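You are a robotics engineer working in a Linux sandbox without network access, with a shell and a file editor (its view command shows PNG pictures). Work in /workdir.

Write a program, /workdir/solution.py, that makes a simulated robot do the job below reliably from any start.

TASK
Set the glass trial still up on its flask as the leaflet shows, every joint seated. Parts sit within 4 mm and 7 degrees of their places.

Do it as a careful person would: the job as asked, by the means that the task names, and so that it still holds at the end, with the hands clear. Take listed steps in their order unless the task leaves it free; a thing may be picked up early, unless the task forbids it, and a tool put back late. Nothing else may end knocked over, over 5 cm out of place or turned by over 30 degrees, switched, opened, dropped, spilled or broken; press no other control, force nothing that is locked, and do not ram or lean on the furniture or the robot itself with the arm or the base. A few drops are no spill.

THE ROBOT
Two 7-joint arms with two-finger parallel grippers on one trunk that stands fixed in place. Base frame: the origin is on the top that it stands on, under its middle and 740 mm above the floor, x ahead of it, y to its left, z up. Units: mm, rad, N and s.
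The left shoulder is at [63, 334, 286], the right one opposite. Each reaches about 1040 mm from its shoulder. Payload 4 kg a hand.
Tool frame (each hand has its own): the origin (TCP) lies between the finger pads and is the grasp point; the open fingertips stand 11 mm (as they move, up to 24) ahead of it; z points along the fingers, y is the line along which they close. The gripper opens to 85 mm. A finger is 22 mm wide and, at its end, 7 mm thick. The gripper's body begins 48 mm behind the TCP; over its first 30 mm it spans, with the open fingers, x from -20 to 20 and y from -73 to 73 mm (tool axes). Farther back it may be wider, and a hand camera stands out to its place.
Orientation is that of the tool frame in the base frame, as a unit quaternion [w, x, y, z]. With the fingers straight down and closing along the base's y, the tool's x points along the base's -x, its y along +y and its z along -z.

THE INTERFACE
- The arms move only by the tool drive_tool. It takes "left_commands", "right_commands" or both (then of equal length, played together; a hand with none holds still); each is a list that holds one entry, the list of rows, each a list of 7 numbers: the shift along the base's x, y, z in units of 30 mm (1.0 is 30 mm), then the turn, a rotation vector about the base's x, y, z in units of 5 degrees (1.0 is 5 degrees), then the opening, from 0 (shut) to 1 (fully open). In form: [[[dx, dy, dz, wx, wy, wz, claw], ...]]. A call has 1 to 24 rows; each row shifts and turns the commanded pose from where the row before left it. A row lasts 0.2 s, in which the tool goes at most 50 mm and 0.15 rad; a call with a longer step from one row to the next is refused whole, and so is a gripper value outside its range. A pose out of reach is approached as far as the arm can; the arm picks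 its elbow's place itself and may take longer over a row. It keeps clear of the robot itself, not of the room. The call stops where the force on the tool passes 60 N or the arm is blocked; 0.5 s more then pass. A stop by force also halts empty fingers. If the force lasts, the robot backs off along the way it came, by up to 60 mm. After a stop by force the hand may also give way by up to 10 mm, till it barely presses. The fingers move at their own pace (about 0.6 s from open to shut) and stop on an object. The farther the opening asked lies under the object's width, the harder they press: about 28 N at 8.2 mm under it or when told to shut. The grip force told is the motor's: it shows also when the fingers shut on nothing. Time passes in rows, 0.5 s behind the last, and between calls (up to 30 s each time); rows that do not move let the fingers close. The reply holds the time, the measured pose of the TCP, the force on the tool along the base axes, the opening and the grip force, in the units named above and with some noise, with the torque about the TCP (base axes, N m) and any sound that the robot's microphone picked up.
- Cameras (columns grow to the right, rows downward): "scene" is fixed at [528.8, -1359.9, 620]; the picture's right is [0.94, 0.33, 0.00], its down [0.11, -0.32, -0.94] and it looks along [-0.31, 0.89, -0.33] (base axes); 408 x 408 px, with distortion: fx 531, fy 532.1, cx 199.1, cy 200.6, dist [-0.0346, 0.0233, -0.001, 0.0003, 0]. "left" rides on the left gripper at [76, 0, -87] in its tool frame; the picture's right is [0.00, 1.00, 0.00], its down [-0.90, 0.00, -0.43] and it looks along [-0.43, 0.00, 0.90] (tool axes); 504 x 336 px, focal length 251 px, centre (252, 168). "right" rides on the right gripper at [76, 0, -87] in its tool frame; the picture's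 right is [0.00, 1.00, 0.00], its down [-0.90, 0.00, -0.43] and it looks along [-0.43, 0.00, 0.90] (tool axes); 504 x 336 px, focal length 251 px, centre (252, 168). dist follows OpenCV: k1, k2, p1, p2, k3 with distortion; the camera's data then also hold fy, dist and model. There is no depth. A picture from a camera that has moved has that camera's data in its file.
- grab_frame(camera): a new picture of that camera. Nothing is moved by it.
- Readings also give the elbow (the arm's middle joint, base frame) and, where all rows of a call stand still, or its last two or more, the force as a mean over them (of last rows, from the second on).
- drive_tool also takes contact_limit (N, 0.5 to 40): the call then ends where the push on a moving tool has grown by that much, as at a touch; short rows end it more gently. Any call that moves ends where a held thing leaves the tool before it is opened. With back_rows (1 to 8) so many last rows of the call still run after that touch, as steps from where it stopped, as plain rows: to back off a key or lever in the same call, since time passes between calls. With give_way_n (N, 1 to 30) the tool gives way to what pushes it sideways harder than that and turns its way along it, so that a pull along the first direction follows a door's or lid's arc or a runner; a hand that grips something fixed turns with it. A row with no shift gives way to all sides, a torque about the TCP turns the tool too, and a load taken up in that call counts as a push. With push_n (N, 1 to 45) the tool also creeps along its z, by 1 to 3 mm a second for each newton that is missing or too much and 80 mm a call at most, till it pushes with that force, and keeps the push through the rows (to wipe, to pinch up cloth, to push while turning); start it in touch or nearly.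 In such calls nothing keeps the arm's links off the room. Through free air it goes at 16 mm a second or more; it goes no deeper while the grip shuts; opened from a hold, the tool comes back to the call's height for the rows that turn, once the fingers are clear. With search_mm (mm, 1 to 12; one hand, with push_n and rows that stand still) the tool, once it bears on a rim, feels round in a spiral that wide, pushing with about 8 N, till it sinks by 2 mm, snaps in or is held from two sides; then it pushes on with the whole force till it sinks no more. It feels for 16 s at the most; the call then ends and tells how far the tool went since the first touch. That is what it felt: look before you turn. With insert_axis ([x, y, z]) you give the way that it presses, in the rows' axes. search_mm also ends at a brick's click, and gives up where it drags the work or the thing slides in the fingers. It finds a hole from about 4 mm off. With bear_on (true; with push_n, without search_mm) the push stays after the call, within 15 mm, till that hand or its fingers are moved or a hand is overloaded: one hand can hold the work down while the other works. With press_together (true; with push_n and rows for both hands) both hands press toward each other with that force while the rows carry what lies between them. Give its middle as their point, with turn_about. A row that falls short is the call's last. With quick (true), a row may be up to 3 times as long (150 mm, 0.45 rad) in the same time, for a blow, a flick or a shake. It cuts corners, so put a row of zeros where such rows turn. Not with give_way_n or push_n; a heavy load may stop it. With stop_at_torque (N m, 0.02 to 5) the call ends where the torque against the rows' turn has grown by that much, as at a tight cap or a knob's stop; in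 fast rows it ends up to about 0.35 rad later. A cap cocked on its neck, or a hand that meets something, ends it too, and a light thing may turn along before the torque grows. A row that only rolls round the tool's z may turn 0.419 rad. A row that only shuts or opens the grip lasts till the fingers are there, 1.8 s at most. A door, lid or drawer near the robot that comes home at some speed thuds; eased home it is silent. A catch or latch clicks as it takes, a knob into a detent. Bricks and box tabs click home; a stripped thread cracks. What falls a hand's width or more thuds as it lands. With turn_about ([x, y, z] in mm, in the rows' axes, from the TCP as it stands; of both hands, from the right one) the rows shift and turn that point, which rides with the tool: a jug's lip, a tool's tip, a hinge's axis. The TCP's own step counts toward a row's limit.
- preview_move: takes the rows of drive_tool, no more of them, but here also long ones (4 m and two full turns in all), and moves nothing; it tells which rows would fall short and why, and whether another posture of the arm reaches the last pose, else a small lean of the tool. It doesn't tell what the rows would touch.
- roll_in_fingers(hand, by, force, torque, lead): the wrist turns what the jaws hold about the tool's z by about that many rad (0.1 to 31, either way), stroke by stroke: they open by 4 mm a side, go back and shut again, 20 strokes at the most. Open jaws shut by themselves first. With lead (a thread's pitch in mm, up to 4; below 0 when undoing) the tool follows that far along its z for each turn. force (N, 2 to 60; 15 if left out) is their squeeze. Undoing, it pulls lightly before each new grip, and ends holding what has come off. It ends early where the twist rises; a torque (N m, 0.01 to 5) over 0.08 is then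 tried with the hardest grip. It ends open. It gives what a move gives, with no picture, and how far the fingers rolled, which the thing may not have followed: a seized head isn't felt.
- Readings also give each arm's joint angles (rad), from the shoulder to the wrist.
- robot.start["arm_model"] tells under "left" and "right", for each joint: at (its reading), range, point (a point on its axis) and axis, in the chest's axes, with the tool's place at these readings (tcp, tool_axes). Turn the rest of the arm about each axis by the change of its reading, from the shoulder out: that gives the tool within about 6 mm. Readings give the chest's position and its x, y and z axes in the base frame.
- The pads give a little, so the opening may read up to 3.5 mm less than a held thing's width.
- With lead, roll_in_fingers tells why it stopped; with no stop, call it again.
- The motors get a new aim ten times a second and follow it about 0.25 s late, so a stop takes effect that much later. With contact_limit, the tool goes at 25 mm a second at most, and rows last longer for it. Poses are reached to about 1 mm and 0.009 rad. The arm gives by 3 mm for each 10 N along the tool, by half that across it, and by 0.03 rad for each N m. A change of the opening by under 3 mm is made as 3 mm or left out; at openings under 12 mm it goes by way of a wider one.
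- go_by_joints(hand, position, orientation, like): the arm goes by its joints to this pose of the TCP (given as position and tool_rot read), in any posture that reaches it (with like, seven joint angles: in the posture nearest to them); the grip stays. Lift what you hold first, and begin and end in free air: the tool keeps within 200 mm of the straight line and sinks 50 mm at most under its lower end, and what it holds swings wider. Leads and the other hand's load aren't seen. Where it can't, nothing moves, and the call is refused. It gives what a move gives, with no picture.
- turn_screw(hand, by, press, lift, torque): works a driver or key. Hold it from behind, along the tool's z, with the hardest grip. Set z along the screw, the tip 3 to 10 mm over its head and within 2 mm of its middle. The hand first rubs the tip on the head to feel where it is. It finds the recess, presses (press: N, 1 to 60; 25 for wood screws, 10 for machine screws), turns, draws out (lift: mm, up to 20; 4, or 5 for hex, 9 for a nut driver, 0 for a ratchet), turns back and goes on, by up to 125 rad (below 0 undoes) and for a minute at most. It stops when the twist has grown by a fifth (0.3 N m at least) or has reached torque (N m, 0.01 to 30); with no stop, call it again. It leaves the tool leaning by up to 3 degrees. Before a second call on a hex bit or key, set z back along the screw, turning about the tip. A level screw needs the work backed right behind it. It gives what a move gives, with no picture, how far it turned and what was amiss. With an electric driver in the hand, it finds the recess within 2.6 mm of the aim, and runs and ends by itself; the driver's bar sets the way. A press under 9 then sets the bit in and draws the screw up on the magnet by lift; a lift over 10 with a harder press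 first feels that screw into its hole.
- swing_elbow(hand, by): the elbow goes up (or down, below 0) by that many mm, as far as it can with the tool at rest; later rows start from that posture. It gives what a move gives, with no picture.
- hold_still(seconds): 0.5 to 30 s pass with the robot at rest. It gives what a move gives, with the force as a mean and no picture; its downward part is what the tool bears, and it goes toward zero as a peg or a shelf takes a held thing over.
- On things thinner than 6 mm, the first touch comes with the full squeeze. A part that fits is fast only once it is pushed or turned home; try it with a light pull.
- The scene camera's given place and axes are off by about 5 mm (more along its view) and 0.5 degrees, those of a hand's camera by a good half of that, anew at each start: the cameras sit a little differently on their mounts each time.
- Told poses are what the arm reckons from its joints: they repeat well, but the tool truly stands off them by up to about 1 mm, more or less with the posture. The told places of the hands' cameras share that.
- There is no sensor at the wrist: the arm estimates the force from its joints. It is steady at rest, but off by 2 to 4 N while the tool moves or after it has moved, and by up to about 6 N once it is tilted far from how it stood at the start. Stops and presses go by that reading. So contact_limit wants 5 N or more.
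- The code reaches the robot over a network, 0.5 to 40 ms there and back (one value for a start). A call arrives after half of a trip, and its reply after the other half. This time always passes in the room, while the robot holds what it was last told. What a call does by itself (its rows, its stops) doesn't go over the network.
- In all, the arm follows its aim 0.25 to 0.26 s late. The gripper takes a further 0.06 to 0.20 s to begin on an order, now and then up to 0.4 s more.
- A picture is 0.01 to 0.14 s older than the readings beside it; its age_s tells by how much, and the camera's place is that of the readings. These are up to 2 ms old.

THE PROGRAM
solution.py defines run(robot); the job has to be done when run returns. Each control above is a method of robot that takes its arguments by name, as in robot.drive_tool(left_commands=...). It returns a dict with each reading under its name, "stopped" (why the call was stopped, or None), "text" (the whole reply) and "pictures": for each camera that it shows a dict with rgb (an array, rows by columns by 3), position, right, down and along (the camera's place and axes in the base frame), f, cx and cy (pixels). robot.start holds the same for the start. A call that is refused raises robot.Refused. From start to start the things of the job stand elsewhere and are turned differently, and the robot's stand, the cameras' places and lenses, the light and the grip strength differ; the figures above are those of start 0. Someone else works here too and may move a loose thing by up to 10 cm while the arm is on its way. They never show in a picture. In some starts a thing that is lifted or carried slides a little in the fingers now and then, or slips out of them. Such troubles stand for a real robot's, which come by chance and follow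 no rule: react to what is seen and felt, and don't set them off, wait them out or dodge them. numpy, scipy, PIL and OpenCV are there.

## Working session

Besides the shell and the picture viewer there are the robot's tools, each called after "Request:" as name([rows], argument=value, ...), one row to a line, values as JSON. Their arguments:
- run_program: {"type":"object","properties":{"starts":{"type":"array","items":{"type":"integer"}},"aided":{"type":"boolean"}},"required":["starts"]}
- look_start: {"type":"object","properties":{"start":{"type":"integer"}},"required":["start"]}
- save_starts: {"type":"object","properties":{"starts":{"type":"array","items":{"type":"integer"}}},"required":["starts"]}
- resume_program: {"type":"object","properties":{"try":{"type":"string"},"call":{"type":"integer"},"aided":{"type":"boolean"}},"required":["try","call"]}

Start 0 reads:
clock: 0.0
left_position: [542.7, -16.5, 335.9]
left_tool_rot: [0.0, 0.001, 1.0, 0.0]
left_force: [0.0, 0.0, 0.0]
left_moment: [0.0, 0.0, 0.0]
left_gripper_width: 85.1
left_grasp_force: 0.2
left_joint angles: [0.639, 0.74, 0.054, 0.675, -0.037, 1.728, 2.539]
left_elbow: [291.0, 165.2, 596.0]
right_position: [345.5, -498.4, 388.9]
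right_tool_rot: [0.0, 0.0, 1.0, 0.0]
right_force: [0.0, 0.0, 0.0]
right_moment: [0.0, 0.0, 0.0]
right_gripper_width: 85.1
right_grasp_force: 0.0
right_joint angles: [-0.337, 0.037, 0.211, 1.56, -0.007, 1.546, -2.594]
right_elbow: [74.1, -340.9, 705.9]
chest position: [0.1, 0.1, 285.9]
chest axes: [[1.0, -0.0002, 0.0], [0.0002, 1.0, 0.0], [0.0, 0.0, 1.0]]
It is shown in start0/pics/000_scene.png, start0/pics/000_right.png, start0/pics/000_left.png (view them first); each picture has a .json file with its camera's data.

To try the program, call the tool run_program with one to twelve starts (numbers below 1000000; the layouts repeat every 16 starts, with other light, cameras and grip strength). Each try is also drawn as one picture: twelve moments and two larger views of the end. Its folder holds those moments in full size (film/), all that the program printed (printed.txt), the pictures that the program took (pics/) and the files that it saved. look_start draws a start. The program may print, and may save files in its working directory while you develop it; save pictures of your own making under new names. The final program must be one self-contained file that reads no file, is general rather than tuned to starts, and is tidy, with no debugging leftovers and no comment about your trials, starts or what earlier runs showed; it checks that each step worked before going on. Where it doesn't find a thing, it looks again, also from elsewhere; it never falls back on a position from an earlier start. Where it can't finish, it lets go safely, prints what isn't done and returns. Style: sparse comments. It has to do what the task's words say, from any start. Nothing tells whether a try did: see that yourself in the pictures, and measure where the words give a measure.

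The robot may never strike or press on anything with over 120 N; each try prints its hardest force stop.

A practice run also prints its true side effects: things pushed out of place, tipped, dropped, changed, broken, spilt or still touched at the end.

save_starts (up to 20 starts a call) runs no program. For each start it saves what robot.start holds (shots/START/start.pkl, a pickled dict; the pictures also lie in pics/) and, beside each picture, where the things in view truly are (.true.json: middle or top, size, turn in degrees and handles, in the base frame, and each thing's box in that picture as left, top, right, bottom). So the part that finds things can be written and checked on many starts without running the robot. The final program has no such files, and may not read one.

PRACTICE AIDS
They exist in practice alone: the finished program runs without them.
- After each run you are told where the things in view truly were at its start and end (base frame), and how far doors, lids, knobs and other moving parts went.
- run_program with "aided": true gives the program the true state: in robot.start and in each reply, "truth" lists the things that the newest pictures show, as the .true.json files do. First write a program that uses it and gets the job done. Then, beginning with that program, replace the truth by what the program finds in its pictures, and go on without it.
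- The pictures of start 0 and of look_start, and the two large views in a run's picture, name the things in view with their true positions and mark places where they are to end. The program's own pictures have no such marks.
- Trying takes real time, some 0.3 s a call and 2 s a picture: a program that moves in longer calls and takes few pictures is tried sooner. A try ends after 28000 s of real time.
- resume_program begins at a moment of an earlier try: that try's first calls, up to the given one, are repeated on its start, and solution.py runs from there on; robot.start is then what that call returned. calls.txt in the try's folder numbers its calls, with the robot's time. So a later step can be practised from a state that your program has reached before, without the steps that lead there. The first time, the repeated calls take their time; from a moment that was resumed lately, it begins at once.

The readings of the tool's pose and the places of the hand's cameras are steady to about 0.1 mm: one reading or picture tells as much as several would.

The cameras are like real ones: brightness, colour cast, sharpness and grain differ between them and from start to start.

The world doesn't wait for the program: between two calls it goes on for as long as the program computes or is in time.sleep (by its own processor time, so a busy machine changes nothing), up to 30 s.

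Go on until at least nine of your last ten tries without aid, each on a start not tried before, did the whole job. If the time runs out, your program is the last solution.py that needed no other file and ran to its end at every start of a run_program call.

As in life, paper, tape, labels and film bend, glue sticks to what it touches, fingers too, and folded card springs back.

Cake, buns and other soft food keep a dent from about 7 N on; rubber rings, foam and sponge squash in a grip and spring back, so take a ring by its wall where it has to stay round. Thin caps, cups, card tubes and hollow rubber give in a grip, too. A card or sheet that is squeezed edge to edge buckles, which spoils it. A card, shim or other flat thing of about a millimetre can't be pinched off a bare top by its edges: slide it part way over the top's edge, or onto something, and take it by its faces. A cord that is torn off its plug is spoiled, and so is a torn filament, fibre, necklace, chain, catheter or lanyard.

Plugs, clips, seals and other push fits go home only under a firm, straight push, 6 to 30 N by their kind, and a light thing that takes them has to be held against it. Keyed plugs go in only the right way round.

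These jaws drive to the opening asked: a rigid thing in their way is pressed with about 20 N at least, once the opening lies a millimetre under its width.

```bash
cd /workdir; ls -laR . | head -50; cat start0/pics/*.json; nproc; free -g; python3 -V; python3 -c "import cv2, scipy, numpy; print(cv2.__version__, scipy.__version__, numpy.__version__)"
```

```text
.:
total 16
drwxr-xr-x  4 agent agent 4096 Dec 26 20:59 .
drwxr-xr-x 22 root  root  4096 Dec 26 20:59 ..
drwxr-xr-x  2 agent agent 4096 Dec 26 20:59 pics
drwxr-xr-x  3 agent agent 4096 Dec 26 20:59 start0

./pics:
total 8
drwxr-xr-x 2 agent agent 4096 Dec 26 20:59 .
drwxr-xr-x 4 agent agent 4096 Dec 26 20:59 ..

./start0:
total 12
drwxr-xr-x 3 agent agent 4096 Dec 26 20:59 .
drwxr-xr-x 4 agent agent 4096 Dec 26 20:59 ..
drwxr-xr-x 2 agent agent 4096 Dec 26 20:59 pics

./start0/pics:
total 660
drwxr-xr-x 2 agent agent   4096 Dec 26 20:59 .
drwxr-xr-x 3 agent agent   4096 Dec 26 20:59 ..
-rw-r--r-- 1 agent agent    192 Jan  1  1970 000_left.json
-rw-r--r-- 1 agent agent 225483 Jan  1  1970 000_left.png
-rw-r--r-- 1 agent agent    190 Jan  1  1970 000_right.json
-rw-r--r-- 1 agent agent 191460 Jan  1  1970 000_right.png
-rw-r--r-- 1 agent agent    274 Jan  1  1970 000_scene.json
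-rw-r--r-- 1 agent agent 232128 Jan  1  1970 000_scene.png
{"position": [466.2, -16.3, 422.3], "right": [0.0021, 1.0, 0.0007], "down": [0.9031, -0.0022, 0.4295], "along": [0.4295, -0.0002, -0.9031], "f": 250.6, "cx": 252.0, "cy": 168.0, "age_s": 0.03}{"position": [268.8, -499.7, 474.9], "right": [0.0001, 1.0, 0.0008], "down": [0.903, -0.0005, 0.4298], "along": [0.4298, 0.0007, -0.903], "f": 250.6, "cx": 252.0, "cy": 168.0, "age_s": 0.05}{"position": [528.8, -1359.9, 620.0], "right": [0.9435, 0.3315, 0.0], "down": [0.1109, -0.3157, -0.9424], "along": [-0.3124, 0.8891, -0.3346], "f": 531.0, "cx": 199.1, "cy": 200.6, "fy": 532.1, "dist": [-0.0346, 0.0233, -0.001, 0.0003, 0], "model": "radial", "age_s": 0.018}2
               total        used        free      shared  buff/cache   available
Mem:               3           0           3           0           0           3
Swap:              0           0           0
Python 3.13.15
4.12.0 1.16.1 2.3.5
```

View /workdir/start0/pics/000_scene.png

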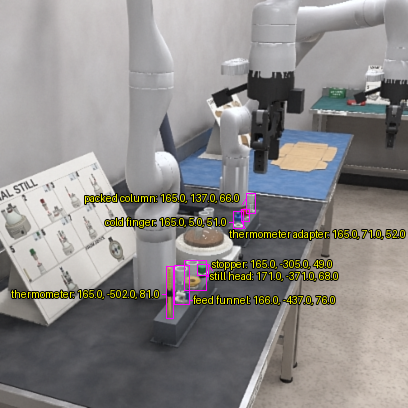

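View /workdir/start0/pics/000_right.png

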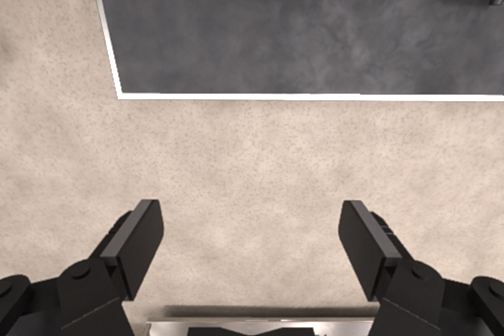

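View /workdir/start0/pics/000_left.png

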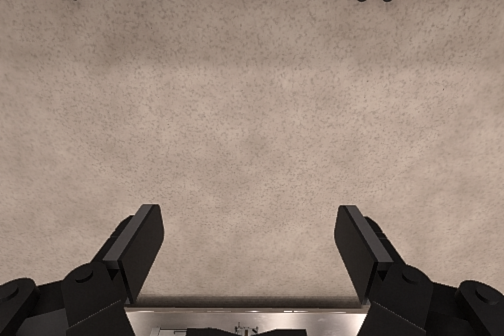

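Request:
save_starts(starts=[0,1,2,3,4,5,6,7,8,9,10,11,12,13,14,15])

```text
shots/0: start.pkl, pics/000_scene.true.json, pics/000_right.true.json, pics/000_left.true.json
shots/1: start.pkl, pics/000_scene.true.json, pics/000_right.true.json, pics/000_left.true.json
shots/2: start.pkl, pics/000_scene.true.json, pics/000_right.true.json, pics/000_left.true.json
shots/3: start.pkl, pics/000_scene.true.json, pics/000_right.true.json, pics/000_left.true.json
shots/4: start.pkl, pics/000_scene.true.json, pics/000_right.true.json, pics/000_left.true.json
shots/5: start.pkl, pics/000_scene.true.json, pics/000_right.true.json, pics/000_left.true.json
shots/6: start.pkl, pics/000_scene.true.json, pics/000_right.true.json, pics/000_left.true.json
shots/7: start.pkl, pics/000_scene.true.json, pics/000_right.true.json, pics/000_left.true.json
shots/8: start.pkl, pics/000_scene.true.json, pics/000_right.true.json, pics/000_left.true.json
shots/9: start.pkl, pics/000_scene.true.json, pics/000_right.true.json, pics/000_left.true.json
shots/10: start.pkl, pics/000_scene.true.json, pics/000_right.true.json, pics/000_left.true.json
shots/11: start.pkl, pics/000_scene.true.json, pics/000_right.true.json, pics/000_left.true.json
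shots/12: start.pkl, pics/000_scene.true.json, pics/000_right.true.json, pics/000_left.true.json
shots/13: start.pkl, pics/000_scene.true.json, pics/000_right.true.json, pics/000_left.true.json
shots/14: start.pkl, pics/000_scene.true.json, pics/000_right.true.json, pics/000_left.true.json
shots/15: start.pkl, pics/000_scene.true.json, pics/000_right.true.json, pics/000_left.true.json
```

Request:
look_start(start=1)

```text
clock: 0.0
left_position: [457.4, -45.7, 382.7]
left_tool_rot: [-0.001, 0.0, 1.0, 0.0]
left_force: [0.0, 0.0, 0.0]
left_moment: [0.0, 0.0, 0.0]
left_gripper_width: 85.1
left_grasp_force: 0.0
left_joint angles: [0.789, 0.6, 0.084, 0.78, -0.049, 1.763, 2.414]
left_elbow: [231.9, 165.0, 633.1]
right_position: [167.0, -662.3, 357.7]
right_tool_rot: [0.0, -0.001, 1.0, 0.0]
right_force: [0.0, 0.0, 0.0]
right_moment: [0.0, 0.0, 0.0]
right_gripper_width: 85.1
right_grasp_force: 0.1
right_joint angles: [-0.984, 0.082, 0.309, 1.611, -0.024, 1.45, -1.845]
right_elbow: [75.7, -363.8, 705.1]
chest position: [-0.1, 0.1, 285.8]
chest axes: [[1.0, -0.0002, 0.0], [0.0002, 1.0, 0.0], [0.0, 0.0, 1.0]]
pictures: runs/002_start1/pics/000_scene.png, runs/002_start1/pics/000_right.png, runs/002_start1/pics/000_left.png
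```

```bash
cd /workdir; ls shots/0 shots/0/pics; cat shots/0/pics/*.true.json; python3 -c "
import pickle
d=pickle.load(open('shots/0/start.pkl','rb'))
for k,v in d.items():
    if k!='pictures': print(k,':',v)
"
python3 -c "
from PIL import Image
W=Image.new('RGB',(408*4,408*4))
for i in range(16):
    W.paste(Image.open(f'shots/{i}/pics/000_scene.png'),(408*(i%4),408*(i//4)))
W.save('pics/all.png')
Image.open('shots/0/pics/000_scene.png').resize((1632,1632),Image.LANCZOS).save('pics/s0.png')
"
```

```text
shots/0:
pics
start.pkl

shots/0/pics:
000_left.json
000_left.png
000_left.true.json
000_right.json
000_right.png
000_right.true.json
000_scene.json
000_scene.png
000_scene.true.json
{"time_s": 0.0, "things": [{"name": "packed column", "centre": [165.0, 137.0, 66.0], "size": [27.0, 27.0, 80.0], "yaw": 90.0, "tilt": 0, "foot_top_z": [26.0, 106.0]}, {"name": "still head", "centre": [171.0, -371.0, 68.0], "size": [42.0, 52.0, 84.0], "yaw": 90.0, "tilt": 0, "foot_top_z": [26.0, 110.0]}, {"name": "cold finger", "centre": [165.0, 5.0, 51.0], "size": [27.0, 27.0, 90.0], "yaw": 90.0, "tilt": 0, "foot_top_z": [6.0, 96.0]}, {"name": "thermometer adapter", "centre": [165.0, 71.0, 52.0], "size": [27.0, 27.0, 52.0], "yaw": 90.0, "tilt": 0, "foot_top_z": [26.0, 78.0]}, {"name": "thermometer", "centre": [165.0, -502.0, 81.0], "size": [13.0, 13.0, 156.0], "yaw": 90.0, "tilt": 1, "foot_top_z": [3.0, 159.0]}, {"name": "feed funnel", "centre": [166.0, -437.0, 76.0], "size": [30.0, 33.0, 100.0], "yaw": 90.0, "tilt": 0, "foot_top_z": [26.0, 126.0]}, {"name": "stopper", "centre": [165.0, -305.0, 49.0], "size": [27.0, 27.0, 45.0], "yaw": 90.0, "tilt": 0, "foot_top_z": [26.0, 71.0]}]}{"time_s": 0.0, "things": [{"name": "packed column", "centre": [165.0, 137.0, 66.0], "size": [27.0, 27.0,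 80.0], "yaw": 90.0, "tilt": 0, "foot_top_z": [26.0, 106.0]}, {"name": "still head", "centre": [171.0, -371.0, 68.0], "size": [42.0, 52.0, 84.0], "yaw": 90.0, "tilt": 0, "foot_top_z": [26.0, 110.0]}, {"name": "cold finger", "centre": [165.0, 5.0, 51.0], "size": [27.0, 27.0, 90.0], "yaw": 90.0, "tilt": 0, "foot_top_z": [6.0, 96.0]}, {"name": "thermometer adapter", "centre": [165.0, 71.0, 52.0], "size": [27.0, 27.0, 52.0], "yaw": 90.0, "tilt": 0, "foot_top_z": [26.0, 78.0]}, {"name": "thermometer", "centre": [165.0, -502.0, 81.0], "size": [13.0, 13.0, 156.0], "yaw": 90.0, "tilt": 1, "foot_top_z": [3.0, 159.0]}, {"name": "feed funnel", "centre": [166.0, -437.0, 76.0], "size": [30.0, 33.0, 100.0], "yaw": 90.0, "tilt": 0, "foot_top_z": [26.0, 126.0]}, {"name": "stopper", "centre": [165.0, -305.0, 49.0], "size": [27.0, 27.0, 45.0], "yaw": 90.0, "tilt": 0, "foot_top_z": [26.0, 71.0]}]}{"time_s": 0.0, "things": [{"name": "packed column", "centre": [165.0, 137.0, 66.0], "size": [27.0, 27.0, 80.0], "yaw": 90.0, "tilt": 0, "foot_top_z": [26.0, 106.0], "box": [246, 193, 255, 213]}, {"name": "still head", "centre": [171.0, -371.0, 68.0], "size": [42.0, 52.0, 84.0], "yaw": 90.0, "tilt": 0, "foot_top_z": [26.0, 110.0], "box": [184, 260, 206, 290]}, {"name": "cold finger", "centre": [165.0, 5.0, 51.0], "size": [27.0, 27.0, 90.0], "yaw": 90.0, "tilt": 0, "foot_top_z": [6.0, 96.0], "box": [233, 211, 243, 228]}, {"name": "thermometer adapter", "centre": [165.0, 71.0, 52.0], "size": [27.0, 27.0, 52.0], "yaw": 90.0, "tilt": 0, "foot_top_z": [26.0, 78.0], "box": [241, 209, 249, 221]}, {"name": "thermometer", "centre": [165.0, -502.0, 81.0], "size": [13.0, 13.0, 156.0], "yaw": 90.0, "tilt": 1, "foot_top_z": [3.0, 159.0], "box": [166, 266, 173, 318]}, {"name": "feed funnel", "centre": [166.0, -437.0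, 76.0], "size": [30.0, 33.0, 100.0], "yaw": 90.0, "tilt": 0, "foot_top_z": [26.0, 126.0], "box": [174, 265, 189, 304]}, {"name": "stopper", "centre": [165.0, -305.0, 49.0], "size": [27.0, 27.0, 45.0], "yaw": 90.0, "tilt": 0, "foot_top_z": [26.0, 71.0], "box": [197, 264, 208, 275]}]}stopped : None
text : clock: 0.0
left_position: [542.7, -16.5, 335.9]
left_tool_rot: [0.0, 0.001, 1.0, 0.0]
left_force: [0.0, 0.0, 0.0]
left_moment: [0.0, 0.0, 0.0]
left_gripper_width: 85.1
left_grasp_force: 0.2
left_joint angles: [0.639, 0.74, 0.054, 0.675, -0.037, 1.728, 2.539]
left_elbow: [291.0, 165.2, 596.0]
right_position: [345.5, -498.4, 388.9]
right_tool_rot: [0.0, 0.0, 1.0, 0.0]
right_force: [0.0, 0.0, 0.0]
right_moment: [0.0, 0.0, 0.0]
right_gripper_width: 85.1
right_grasp_force: 0.0
right_joint angles: [-0.337, 0.037, 0.211, 1.56, -0.007, 1.546, -2.594]
right_elbow: [74.1, -340.9, 705.9]
chest position: [0.1, 0.1, 285.9]
chest axes: [[1.0, -0.0002, 0.0], [0.0002, 1.0, 0.0], [0.0, 0.0, 1.0]]
clock : 0.0
left_position : [542.7, -16.5, 335.9]
left_tool_rot : [0.0, 0.001, 1.0, 0.0]
left_force : [0.0, 0.0, 0.0]
left_moment : [0.0, 0.0, 0.0]
left_gripper_width : 85.1
left_grasp_force : 0.2
left_joint angles : [0.639, 0.74, 0.054, 0.675, -0.037, 1.728, 2.539]
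left_elbow : [291.0, 165.2, 596.0]
right_position : [345.5, -498.4, 388.9]
right_tool_rot : [0.0, 0.0, 1.0, 0.0]
right_force : [0.0, 0.0, 0.0]
right_moment : [0.0, 0.0, 0.0]
right_gripper_width : 85.1
right_grasp_force : 0.0
right_joint angles : [-0.337, 0.037, 0.211, 1.56, -0.007, 1.546, -2.594]
right_elbow : [74.1, -340.9, 705.9]
chest position : [0.1, 0.1, 285.9]
chest axes : [[1.0, -0.0002, 0.0], [0.0002, 1.0, 0.0], [0.0, 0.0, 1.0]]
arm_model : {'left': {'at': [0.63809, 0.7395, 0.05445, 0.67492, -0.03718, 1.72875, 2.53998], 'range': [[-3.05433, 3.05433], [-2.19911, 2.19911], [-3.05433, 3.05433], [0.03491, 2.53073], [-3.05433, 3.05433], [-2.04204, 2.04204], [-3.05433, 3.05433]], 'point': [[60.0, 330.0, -128.3], [63.2, 334.3, 0.0], [180.9, 255.0, 155.5], [291.2, 165.3, 310.7], [457.1, 43.1, 343.0], [543.1, -16.4, 359.6], [542.9, -16.5, 192.1]], 'axis': [[0.0, 0.0, -1.0], [0.5956, 0.8033, 0.0], [0.5413, -0.4014, 0.7388], [0.5625, 0.826, 0.0367], [0.8131, -0.5607, 0.1564], [0.5677, 0.8233, 0.0], [-0.0007, 0.0005, -1.0]], 'slides': [False, False, False, False, False, False, False], 'tcp': [542.8, -16.4, 50.1], 'tool_axes': [[-1.0, 0.002, 0.0007], [0.002, 1.0, 0.0005], [-0.0007, 0.0005, -1.0]]}, 'right': {'at': [-0.33598, 0.03683, 0.21136, 1.55998, -0.00768, 1.54636, -2.59426], 'range': [[-3.05433, 3.05433], [-2.19911, 2.19911], [-3.05433, 3.05433], [0.03491, 2.53073], [-3.05433, 3.05433], [-2.04204, 2.04204], [-3.05433, 3.05433]], 'point': [[60.0, -330.0, -128.3], [58.2, -335.1, 0.0], [63.4, -343.6, 210.3], [74.1, -340.8, 420.5], [255.3, -443.7, 415.2], [345.8, -498.7, 412.5], [345.8, -498.5, 245.1]], 'axis': [[0.0, 0.0, 1.0], [0.3297, 0.9441, 0.0], [-0.0348, 0.0121, -0.9993], [0.5202, 0.854, -0.0077], [-0.8537, 0.5202, 0.0251], [0.5204, 0.8539, 0.0], [0.0007, -0.0004, 1.0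]], 'slides': [False, False, False, False, False, False, False], 'tcp': [345.7, -498.4, 103.0], 'tool_axes': [[-1.0, 0.0, 0.0007], [0.0, 1.0, 0.0004], [-0.0007, 0.0004, -1.0]]}}
```

View /workdir/pics/all.png

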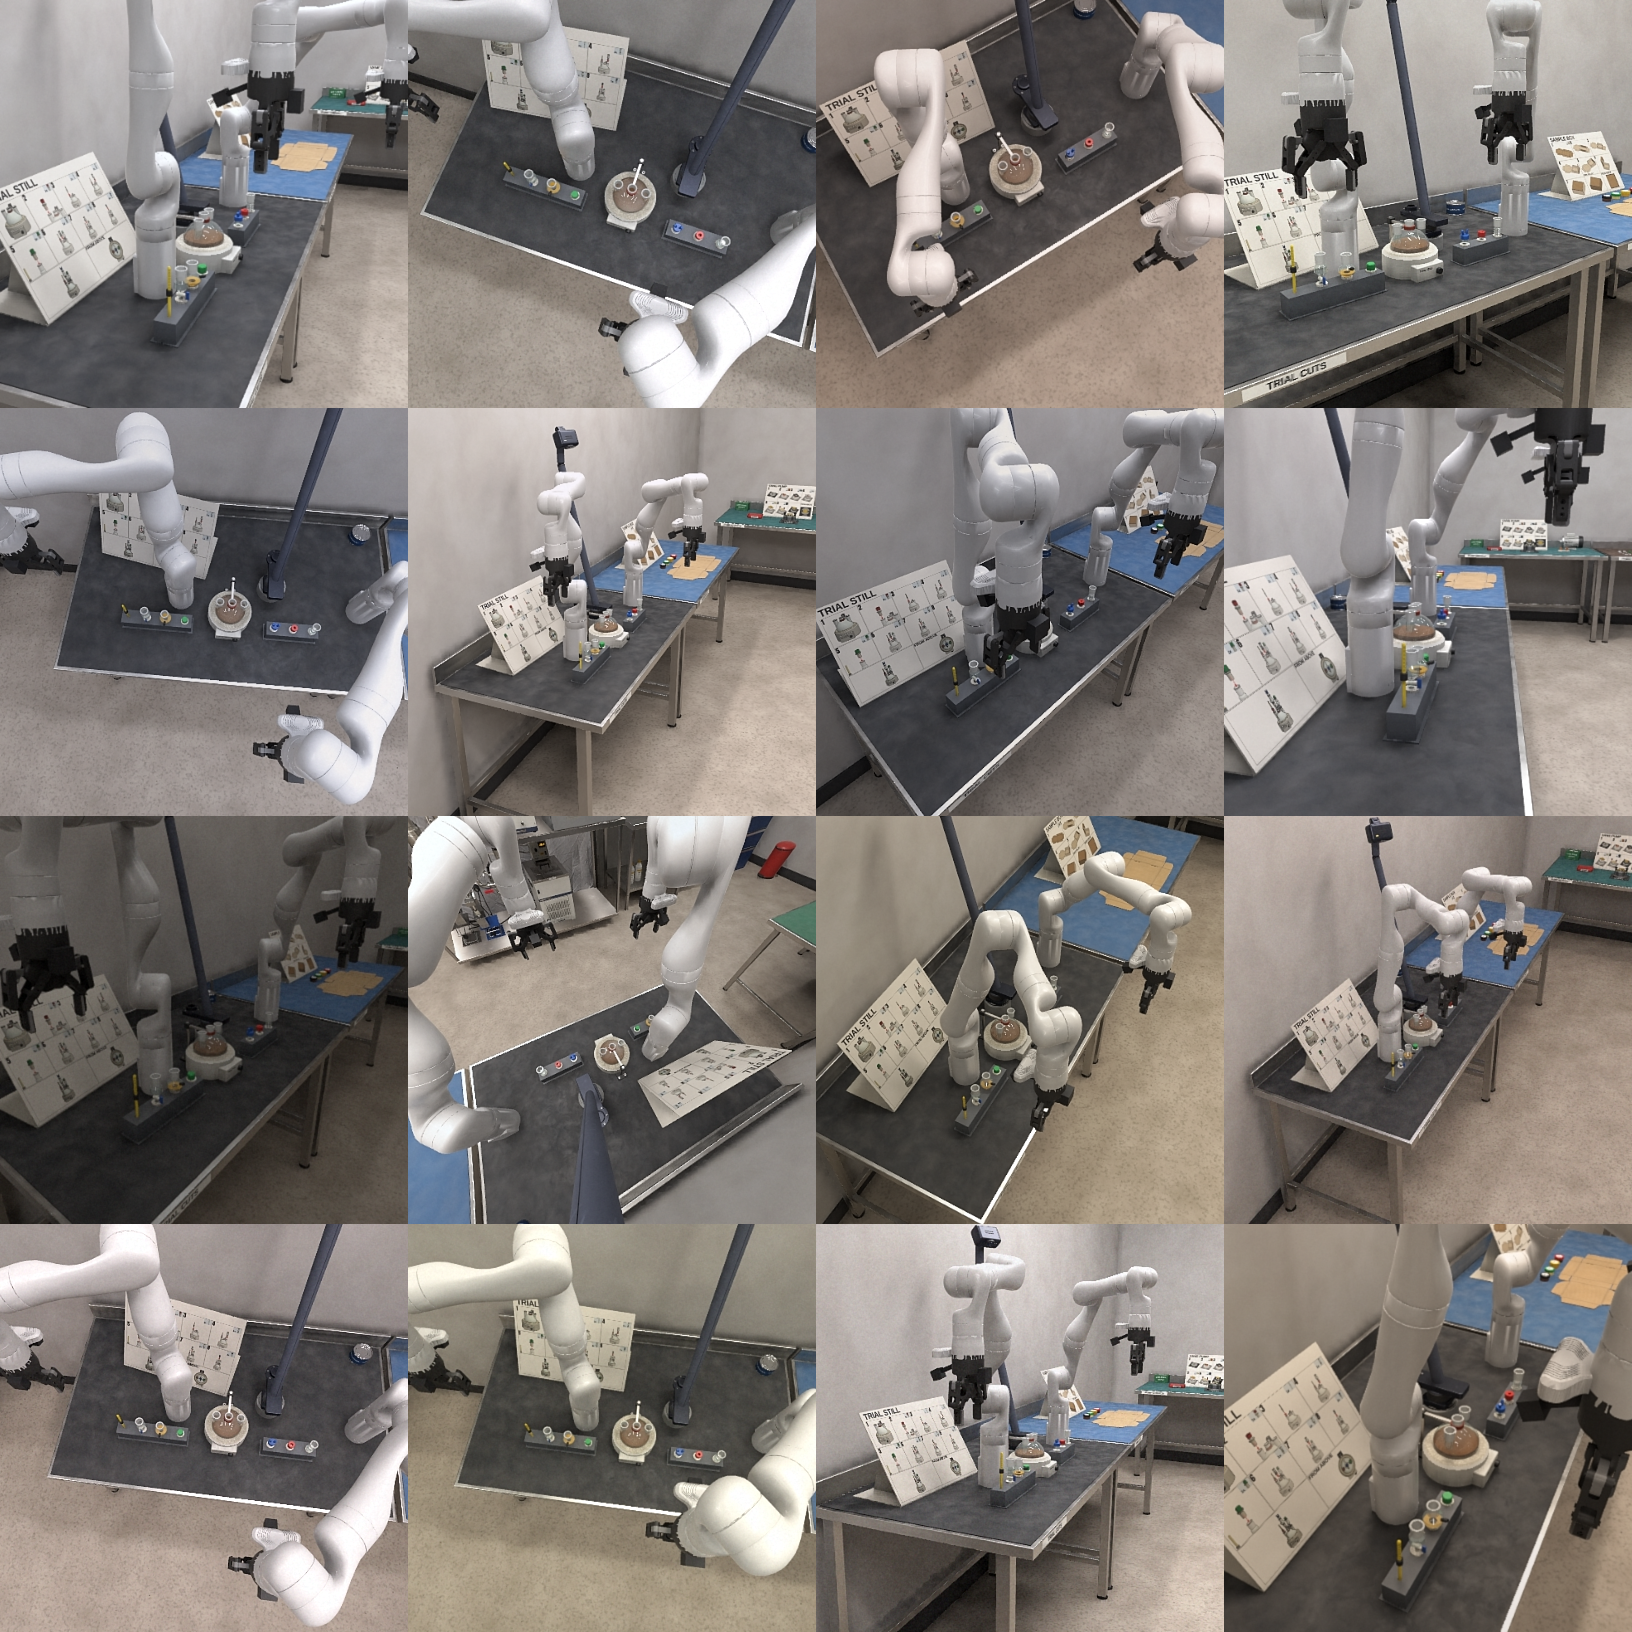

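View /workdir/pics/s0.png

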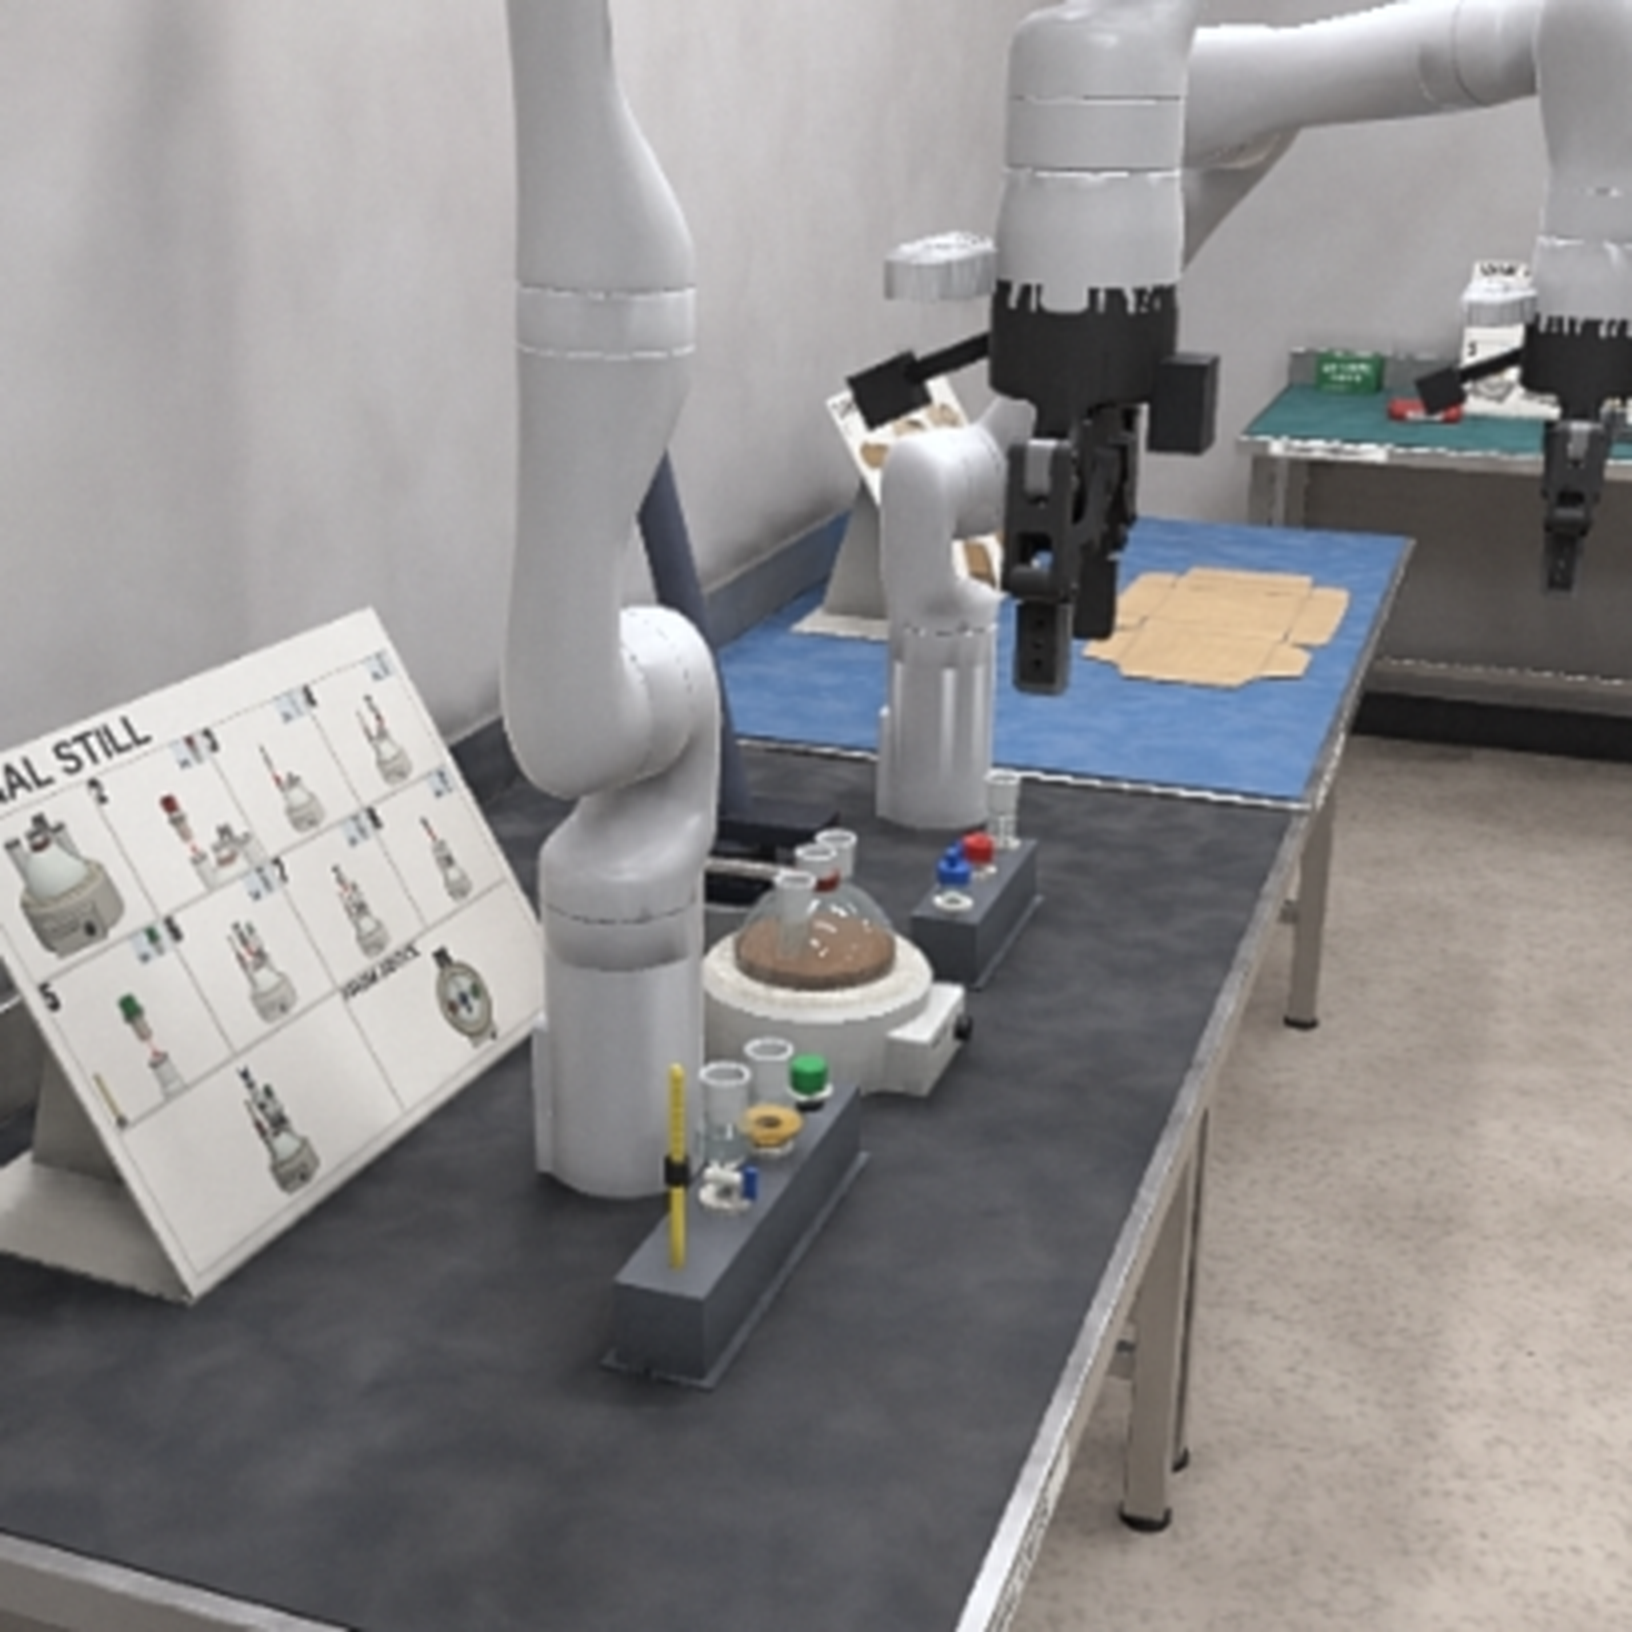

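```bash
cd /workdir; python3 -c "
import json,pickle
for i in range(16):
    d=json.load(open(f'shots/{i}/pics/000_scene.true.json'))
    s=pickle.load(open(f'shots/{i}/start.pkl','rb'))
    print(i, s['left_position'], s['right_position'], s['chest position'], s['arm_model']['right']['point'][0], s['arm_model']['left']['point'][0], json.load(open(f'shots/{i}/pics/000_scene.json'))['position'],[ (k,round(v['f'])) for k,v in s['pictures'].items()])
    print('   ',' | '.join(f\"{t['name'][:6]} {t['centre']} {t['yaw']} {t['tilt']}\" for t in d['things']))
"; ls runs/*
```

```text
0 [542.7, -16.5, 335.9] [345.5, -498.4, 388.9] [0.1, 0.1, 285.9] [60.0, -330.0, -128.3] [60.0, 330.0, -128.3] [528.8, -1359.9, 620.0] [('scene', 531), ('right', 251), ('left', 251)]
    packed [165.0, 137.0, 66.0] 90.0 0 | still  [171.0, -371.0, 68.0] 90.0 0 | cold f [165.0, 5.0, 51.0] 90.0 0 | thermo [165.0, 71.0, 52.0] 90.0 0 | thermo [165.0, -502.0, 81.0] 90.0 1 | feed f [166.0, -437.0, 76.0] 90.0 0 | stoppe [165.0, -305.0, 49.0] 90.0 0
1 [457.4, -45.7, 382.7] [167.0, -662.3, 357.7] [-0.1, 0.1, 285.8] [60.0, -330.0, -128.3] [60.0, 330.0, -128.3] [404.3, -122.2, 1119.3] [('scene', 375), ('right', 251), ('left', 251)]
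    packed [165.0, 137.0, 66.0] 90.0 0 | still  [171.0, -371.0, 68.0] 90.0 0 | cold f [165.0, 5.0, 51.0] 90.0 0 | thermo [165.0, 71.0, 52.0] 90.0 0 | thermo [165.0, -502.0, 81.0] 90.0 1 | feed f [166.0, -437.0, 76.0] 90.0 0 | stoppe [165.0, -305.0, 49.0] 90.0 0
2 [542.4, -38.0, 333.2] [375.6, -478.7, 323.1] [-0.1, -0.2, 286.0] [60.0, -330.0, -128.3] [60.0, 330.0, -128.3] [567.8, -406.7, 1426.5] [('scene', 505), ('right', 251), ('left', 251)]
    packed [165.0, 137.0, 66.0] 90.0 0 | still  [171.0, -371.0, 68.0] 90.0 0 | cold f [165.0, 5.0, 51.0] 90.0 0 | thermo [165.0, 71.0, 52.0] 90.0 0 | feed f [166.0, -437.0, 76.0] 90.0 0 | stoppe [165.0, -305.0, 49.0] 90.0 0
3 [371.5, -58.1, 326.5] [375.6, -513.4, 318.5] [0.1, -0.1, 286.0] [60.0, -330.0, -128.3] [60.0, 330.0, -128.3] [1125.2, -887.1, 488.1] [('scene', 486), ('right', 251), ('left', 251)]
    packed [165.0, 137.0, 66.0] 90.0 0 | still  [171.0, -371.0, 68.0] 90.0 0 | cold f [165.0, 5.0, 51.0] 90.0 0 | thermo [165.0, 71.0, 52.0] 90.0 0 | thermo [165.0, -502.0, 81.0] 90.0 1 | feed f [166.0, -437.0, 76.0] 90.0 0 | stoppe [165.0, -305.0, 49.0] 90.0 0
4 [542.7, -28.0, 303.3] [167.3, -662.7, 389.3] [0.1, 0.0, 285.7] [60.0, -330.0, -128.3] [60.0, 330.0, -128.3] [512.1, -235.7, 1134.9] [('scene', 326), ('right', 251), ('left', 251)]
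    packed [165.0, 137.0, 66.0] 90.0 0 | still  [171.0, -371.0, 68.0] 90.0 0 | cold f [165.0, 5.0, 51.0] 90.0 0 | thermo [165.0, 71.0, 52.0] 90.0 0 | thermo [165.0, -502.0, 81.0] 90.0 1 | feed f [166.0, -437.0, 76.0] 90.0 0 | stoppe [165.0, -305.0, 49.0] 90.0 0
5 [454.6, -70.6, 385.2] [171.0, -662.0, 386.7] [-0.0, -0.1, 285.9] [60.0, -330.0, -128.3] [60.0, 330.0, -128.3] [972.1, -2091.3, 996.6] [('scene', 531), ('right', 251), ('left', 251)]
    packed [165.0, 137.0, 66.0] 90.0 0 | still  [171.0, -371.0, 68.0] 90.0 0 | cold f [165.0, 5.0, 51.0] 90.0 0 | thermo [165.0, 71.0, 52.0] 90.0 0 | thermo [165.0, -502.0, 81.0] 90.0 1 | feed f [167.0, -437.0, 76.0] 90.0 0 | stoppe [165.0, -305.0, 49.0] 90.0 0
6 [459.1, -28.8, 383.6] [393.9, -494.0, 352.5] [0.1, 0.1, 285.9] [60.0, -330.0, -128.3] [60.0, 330.0, -128.3] [706.8, -816.5, 813.3] [('scene', 339), ('right', 251), ('left', 251)]
    packed [165.0, 137.0, 66.0] 90.0 0 | still  [171.0, -371.0, 68.0] 90.0 0 | cold f [165.0, 5.0, 51.0] 90.0 0 | thermo [165.0, 71.0, 52.0] 90.0 0 | thermo [165.0, -502.0, 81.0] 90.0 1 | feed f [166.0, -437.0, 76.0] 90.0 0 | stoppe [165.0, -305.0, 49.0] 90.0 0
7 [453.2, -76.6, 339.0] [387.9, -492.4, 355.9] [0.0, 0.1, 285.9] [60.0, -330.0, -128.3] [60.0, 330.0, -128.3] [303.6, -1129.1, 370.2] [('scene', 426), ('right', 251), ('left', 251)]
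    packed [165.0, 137.0, 66.0] 90.0 0 | still  [171.0, -371.0, 68.0] 90.0 0 | cold f [165.0, 5.0, 51.0] 90.0 0 | thermo [165.0, 71.0, 52.0] 90.0 0 | thermo [165.0, -502.0, 81.0] 90.0 1 | feed f [167.0, -437.0, 76.0] 90.0 0 | stoppe [165.0, -305.0, 49.0] 90.0 0
8 [456.7, -51.4, 368.2] [170.9, -662.4, 348.7] [0.0, 0.1, 285.8] [60.0, -330.0, -128.3] [60.0, 330.0, -128.3] [688.9, -947.6, 563.6] [('scene', 358), ('right', 251), ('left', 251)]
    packed [165.0, 137.0, 66.0] 90.0 0 | still  [171.0, -371.0, 68.0] 90.0 0 | cold f [165.0, 5.0, 51.0] 90.0 0 | thermo [165.0, 71.0, 52.0] 90.0 0 | thermo [165.0, -502.0, 81.0] 90.0 1 | feed f [166.0, -437.0, 76.0] 90.0 0 | stoppe [165.0, -305.0, 49.0] 90.0 0
9 [458.0, -38.8, 374.0] [425.8, -460.5, 331.0] [0.1, -0.0, 285.8] [60.0, -330.0, -128.3] [60.0, 330.0, -128.3] [-99.8, -29.3, 804.9] [('scene', 180), ('right', 251), ('left', 251)]
    packed [165.0, 137.0, 66.0] 90.0 0 | still  [171.0, -371.0, 68.0] 90.0 0 | cold f [165.0, 5.0, 51.0] 90.0 0 | thermo [165.0, 71.0, 52.0] 90.0 0 | stoppe [165.0, -305.0, 49.0] 90.0 0
10 [542.2, -33.2, 316.8] [449.1, -553.5, 355.8] [0.1, -0.1, 285.9] [60.0, -330.0, -128.3] [60.0, 330.0, -128.3] [703.0, -1217.0, 1458.1] [('scene', 531), ('right', 251), ('left', 251)]
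    packed [165.0, 137.0, 66.0] 90.0 0 | still  [171.0, -371.0, 68.0] 90.0 0 | thermo [165.0, -502.0, 81.0] 90.0 1 | feed f [166.0, -437.0, 76.0] 90.0 0 | stoppe [165.0, -305.0, 49.0] 90.0 0
11 [459.3, -30.1, 387.4] [387.8, -492.9, 405.2] [-0.0, -0.1, 285.7] [60.0, -330.0, -128.3] [60.0, 330.0, -128.3] [959.8, -1928.5, 1335.6] [('scene', 531), ('right', 251), ('left', 251)]
    still  [171.0, -371.0, 68.0] 90.0 0 | thermo [165.0, -502.0, 81.0] 90.0 1 | feed f [167.0, -437.0, 76.0] 90.0 0 | stoppe [165.0, -305.0, 49.0] 90.0 0
12 [539.8, -57.8, 304.4] [170.6, -662.2, 326.8] [-0.0, 0.2, 285.9] [60.0, -330.0, -128.3] [60.0, 330.0, -128.3] [504.3, -204.3, 1076.9] [('scene', 316), ('right', 251), ('left', 251)]
    packed [165.0, 137.0, 66.0] 90.0 0 | still  [171.0, -371.0, 68.0] 90.0 0 | cold f [165.0, 5.0, 51.0] 90.0 0 | thermo [165.0, 71.0, 52.0] 90.0 0 | thermo [165.0, -502.0, 81.0] 90.0 1 | feed f [166.0, -437.0, 76.0] 90.0 0 | stoppe [165.0, -305.0, 49.0] 90.0 0
13 [456.1, -57.2, 409.9] [167.1, -662.5, 349.3] [0.1, 0.0, 285.7] [60.0, -330.0, -128.3] [60.0, 330.0, -128.3] [501.1, -207.3, 1068.8] [('scene', 311), ('right', 251), ('left', 251)]
    packed [165.0, 137.0, 66.0] 90.0 0 | still  [171.0, -371.0, 68.0] 90.0 0 | cold f [165.0, 5.0, 51.0] 90.0 0 | thermo [165.0, 71.0, 52.0] 90.0 0 | thermo [165.0, -502.0, 81.0] 90.0 1 | feed f [166.0, -437.0, 76.0] 90.0 0 | stoppe [165.0, -305.0, 49.0] 90.0 0
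14 [459.4, -28.3, 370.1] [206.9, -781.7, 310.7] [-0.0, -0.0, 285.5] [60.0, -330.0, -128.3] [60.0, 330.0, -128.3] [788.4, -1863.6, 534.2] [('scene', 531), ('right', 251), ('left', 251)]
    packed [165.0, 137.0, 66.0] 90.0 0 | still  [171.0, -371.0, 68.0] 90.0 0 | cold f [165.0, 5.0, 51.0] 90.0 0 | thermo [165.0, 71.0, 52.0] 90.0 0 | thermo [165.0, -502.0, 81.0] 90.0 1 | feed f [166.0, -437.0, 76.0] 90.0 0 | stoppe [165.0, -305.0, 49.0] 90.0 0
15 [457.0, -49.2, 388.5] [416.6, -507.1, 402.6] [0.1, 0.0, 285.8] [60.0, -330.0, -128.3] [60.0, 330.0, -128.3] [408.0, -897.4, 795.9] [('scene', 474), ('right', 251), ('left', 251)]
    packed [165.0, 137.0, 66.0] 90.0 0 | still  [171.0, -371.0, 68.0] 90.0 0 | cold f [165.0, 5.0, 51.0] 90.0 0 | thermo [165.0, 71.0, 52.0] 90.0 0 | thermo [165.0, -502.0, 81.0] 90.0 1 | feed f [167.0, -437.0, 76.0] 90.0 0 | stoppe [165.0, -305.0, 49.0] 90.0 0
pics
```

View /workdir/runs/002_start1/pics/000_scene.png

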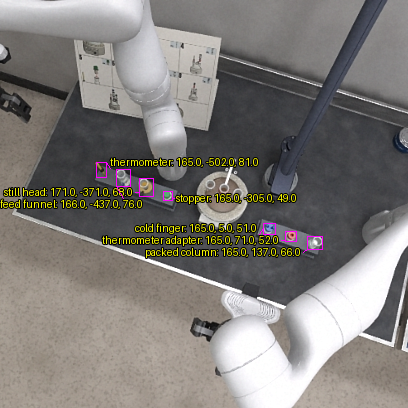

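```bash
cd /workdir; python3 -c "
from PIL import Image
W=Image.new('RGB',(1632,1632))
for k,i in enumerate([1,3,13,9]):
    W.paste(Image.open(f'shots/{i}/pics/000_scene.png').resize((816,816),Image.LANCZOS),(816*(k%2),816*(k//2)))
W.save('pics/a.png')
"; cat shots/{1,3,13,9}/pics/000_scene.json
```

```text
{"position": [404.3, -122.2, 1119.3], "right": [-0.3266, 0.9452, 0.0], "down": [0.9151, 0.3162, -0.2503], "along": [-0.2366, -0.0817, -0.9682], "f": 375.1, "cx": 199.1, "cy": 200.6, "fy": 375.8, "dist": [-0.0346, 0.0233, -0.001, 0.0003, 0], "model": "radial", "age_s": 0.041}{"position": [1125.2, -887.1, 488.1], "right": [0.6224, 0.7827, 0.0], "down": [0.1734, -0.1379, -0.9751], "along": [-0.7633, 0.6069, -0.2216], "f": 485.5, "cx": 199.1, "cy": 200.6, "fy": 486.5, "dist": [-0.0346, 0.0233, -0.001, 0.0003, 0], "model": "radial", "age_s": 0.02}{"position": [501.1, -207.3, 1068.8], "right": [-0.1336, 0.991, 0.0], "down": [0.9176, 0.1237, -0.3777], "along": [-0.3743, -0.0504, -0.9259], "f": 311.1, "cx": 199.1, "cy": 200.6, "fy": 311.7, "dist": [-0.0346, 0.0233, -0.001, 0.0003, 0], "model": "radial", "age_s": 0.058}{"position": [-99.8, -29.3, 804.9], "right": [-0.4381, -0.8989, 0.0], "down": [-0.7875, 0.3838, -0.4822], "along": [0.4334, -0.2112, -0.8761], "f": 180.2, "cx": 199.1, "cy": 200.6, "fy": 180.6, "dist": [-0.0346, 0.0233, -0.001, 0.0003, 0], "model": "radial", "age_s": 0.039}
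```

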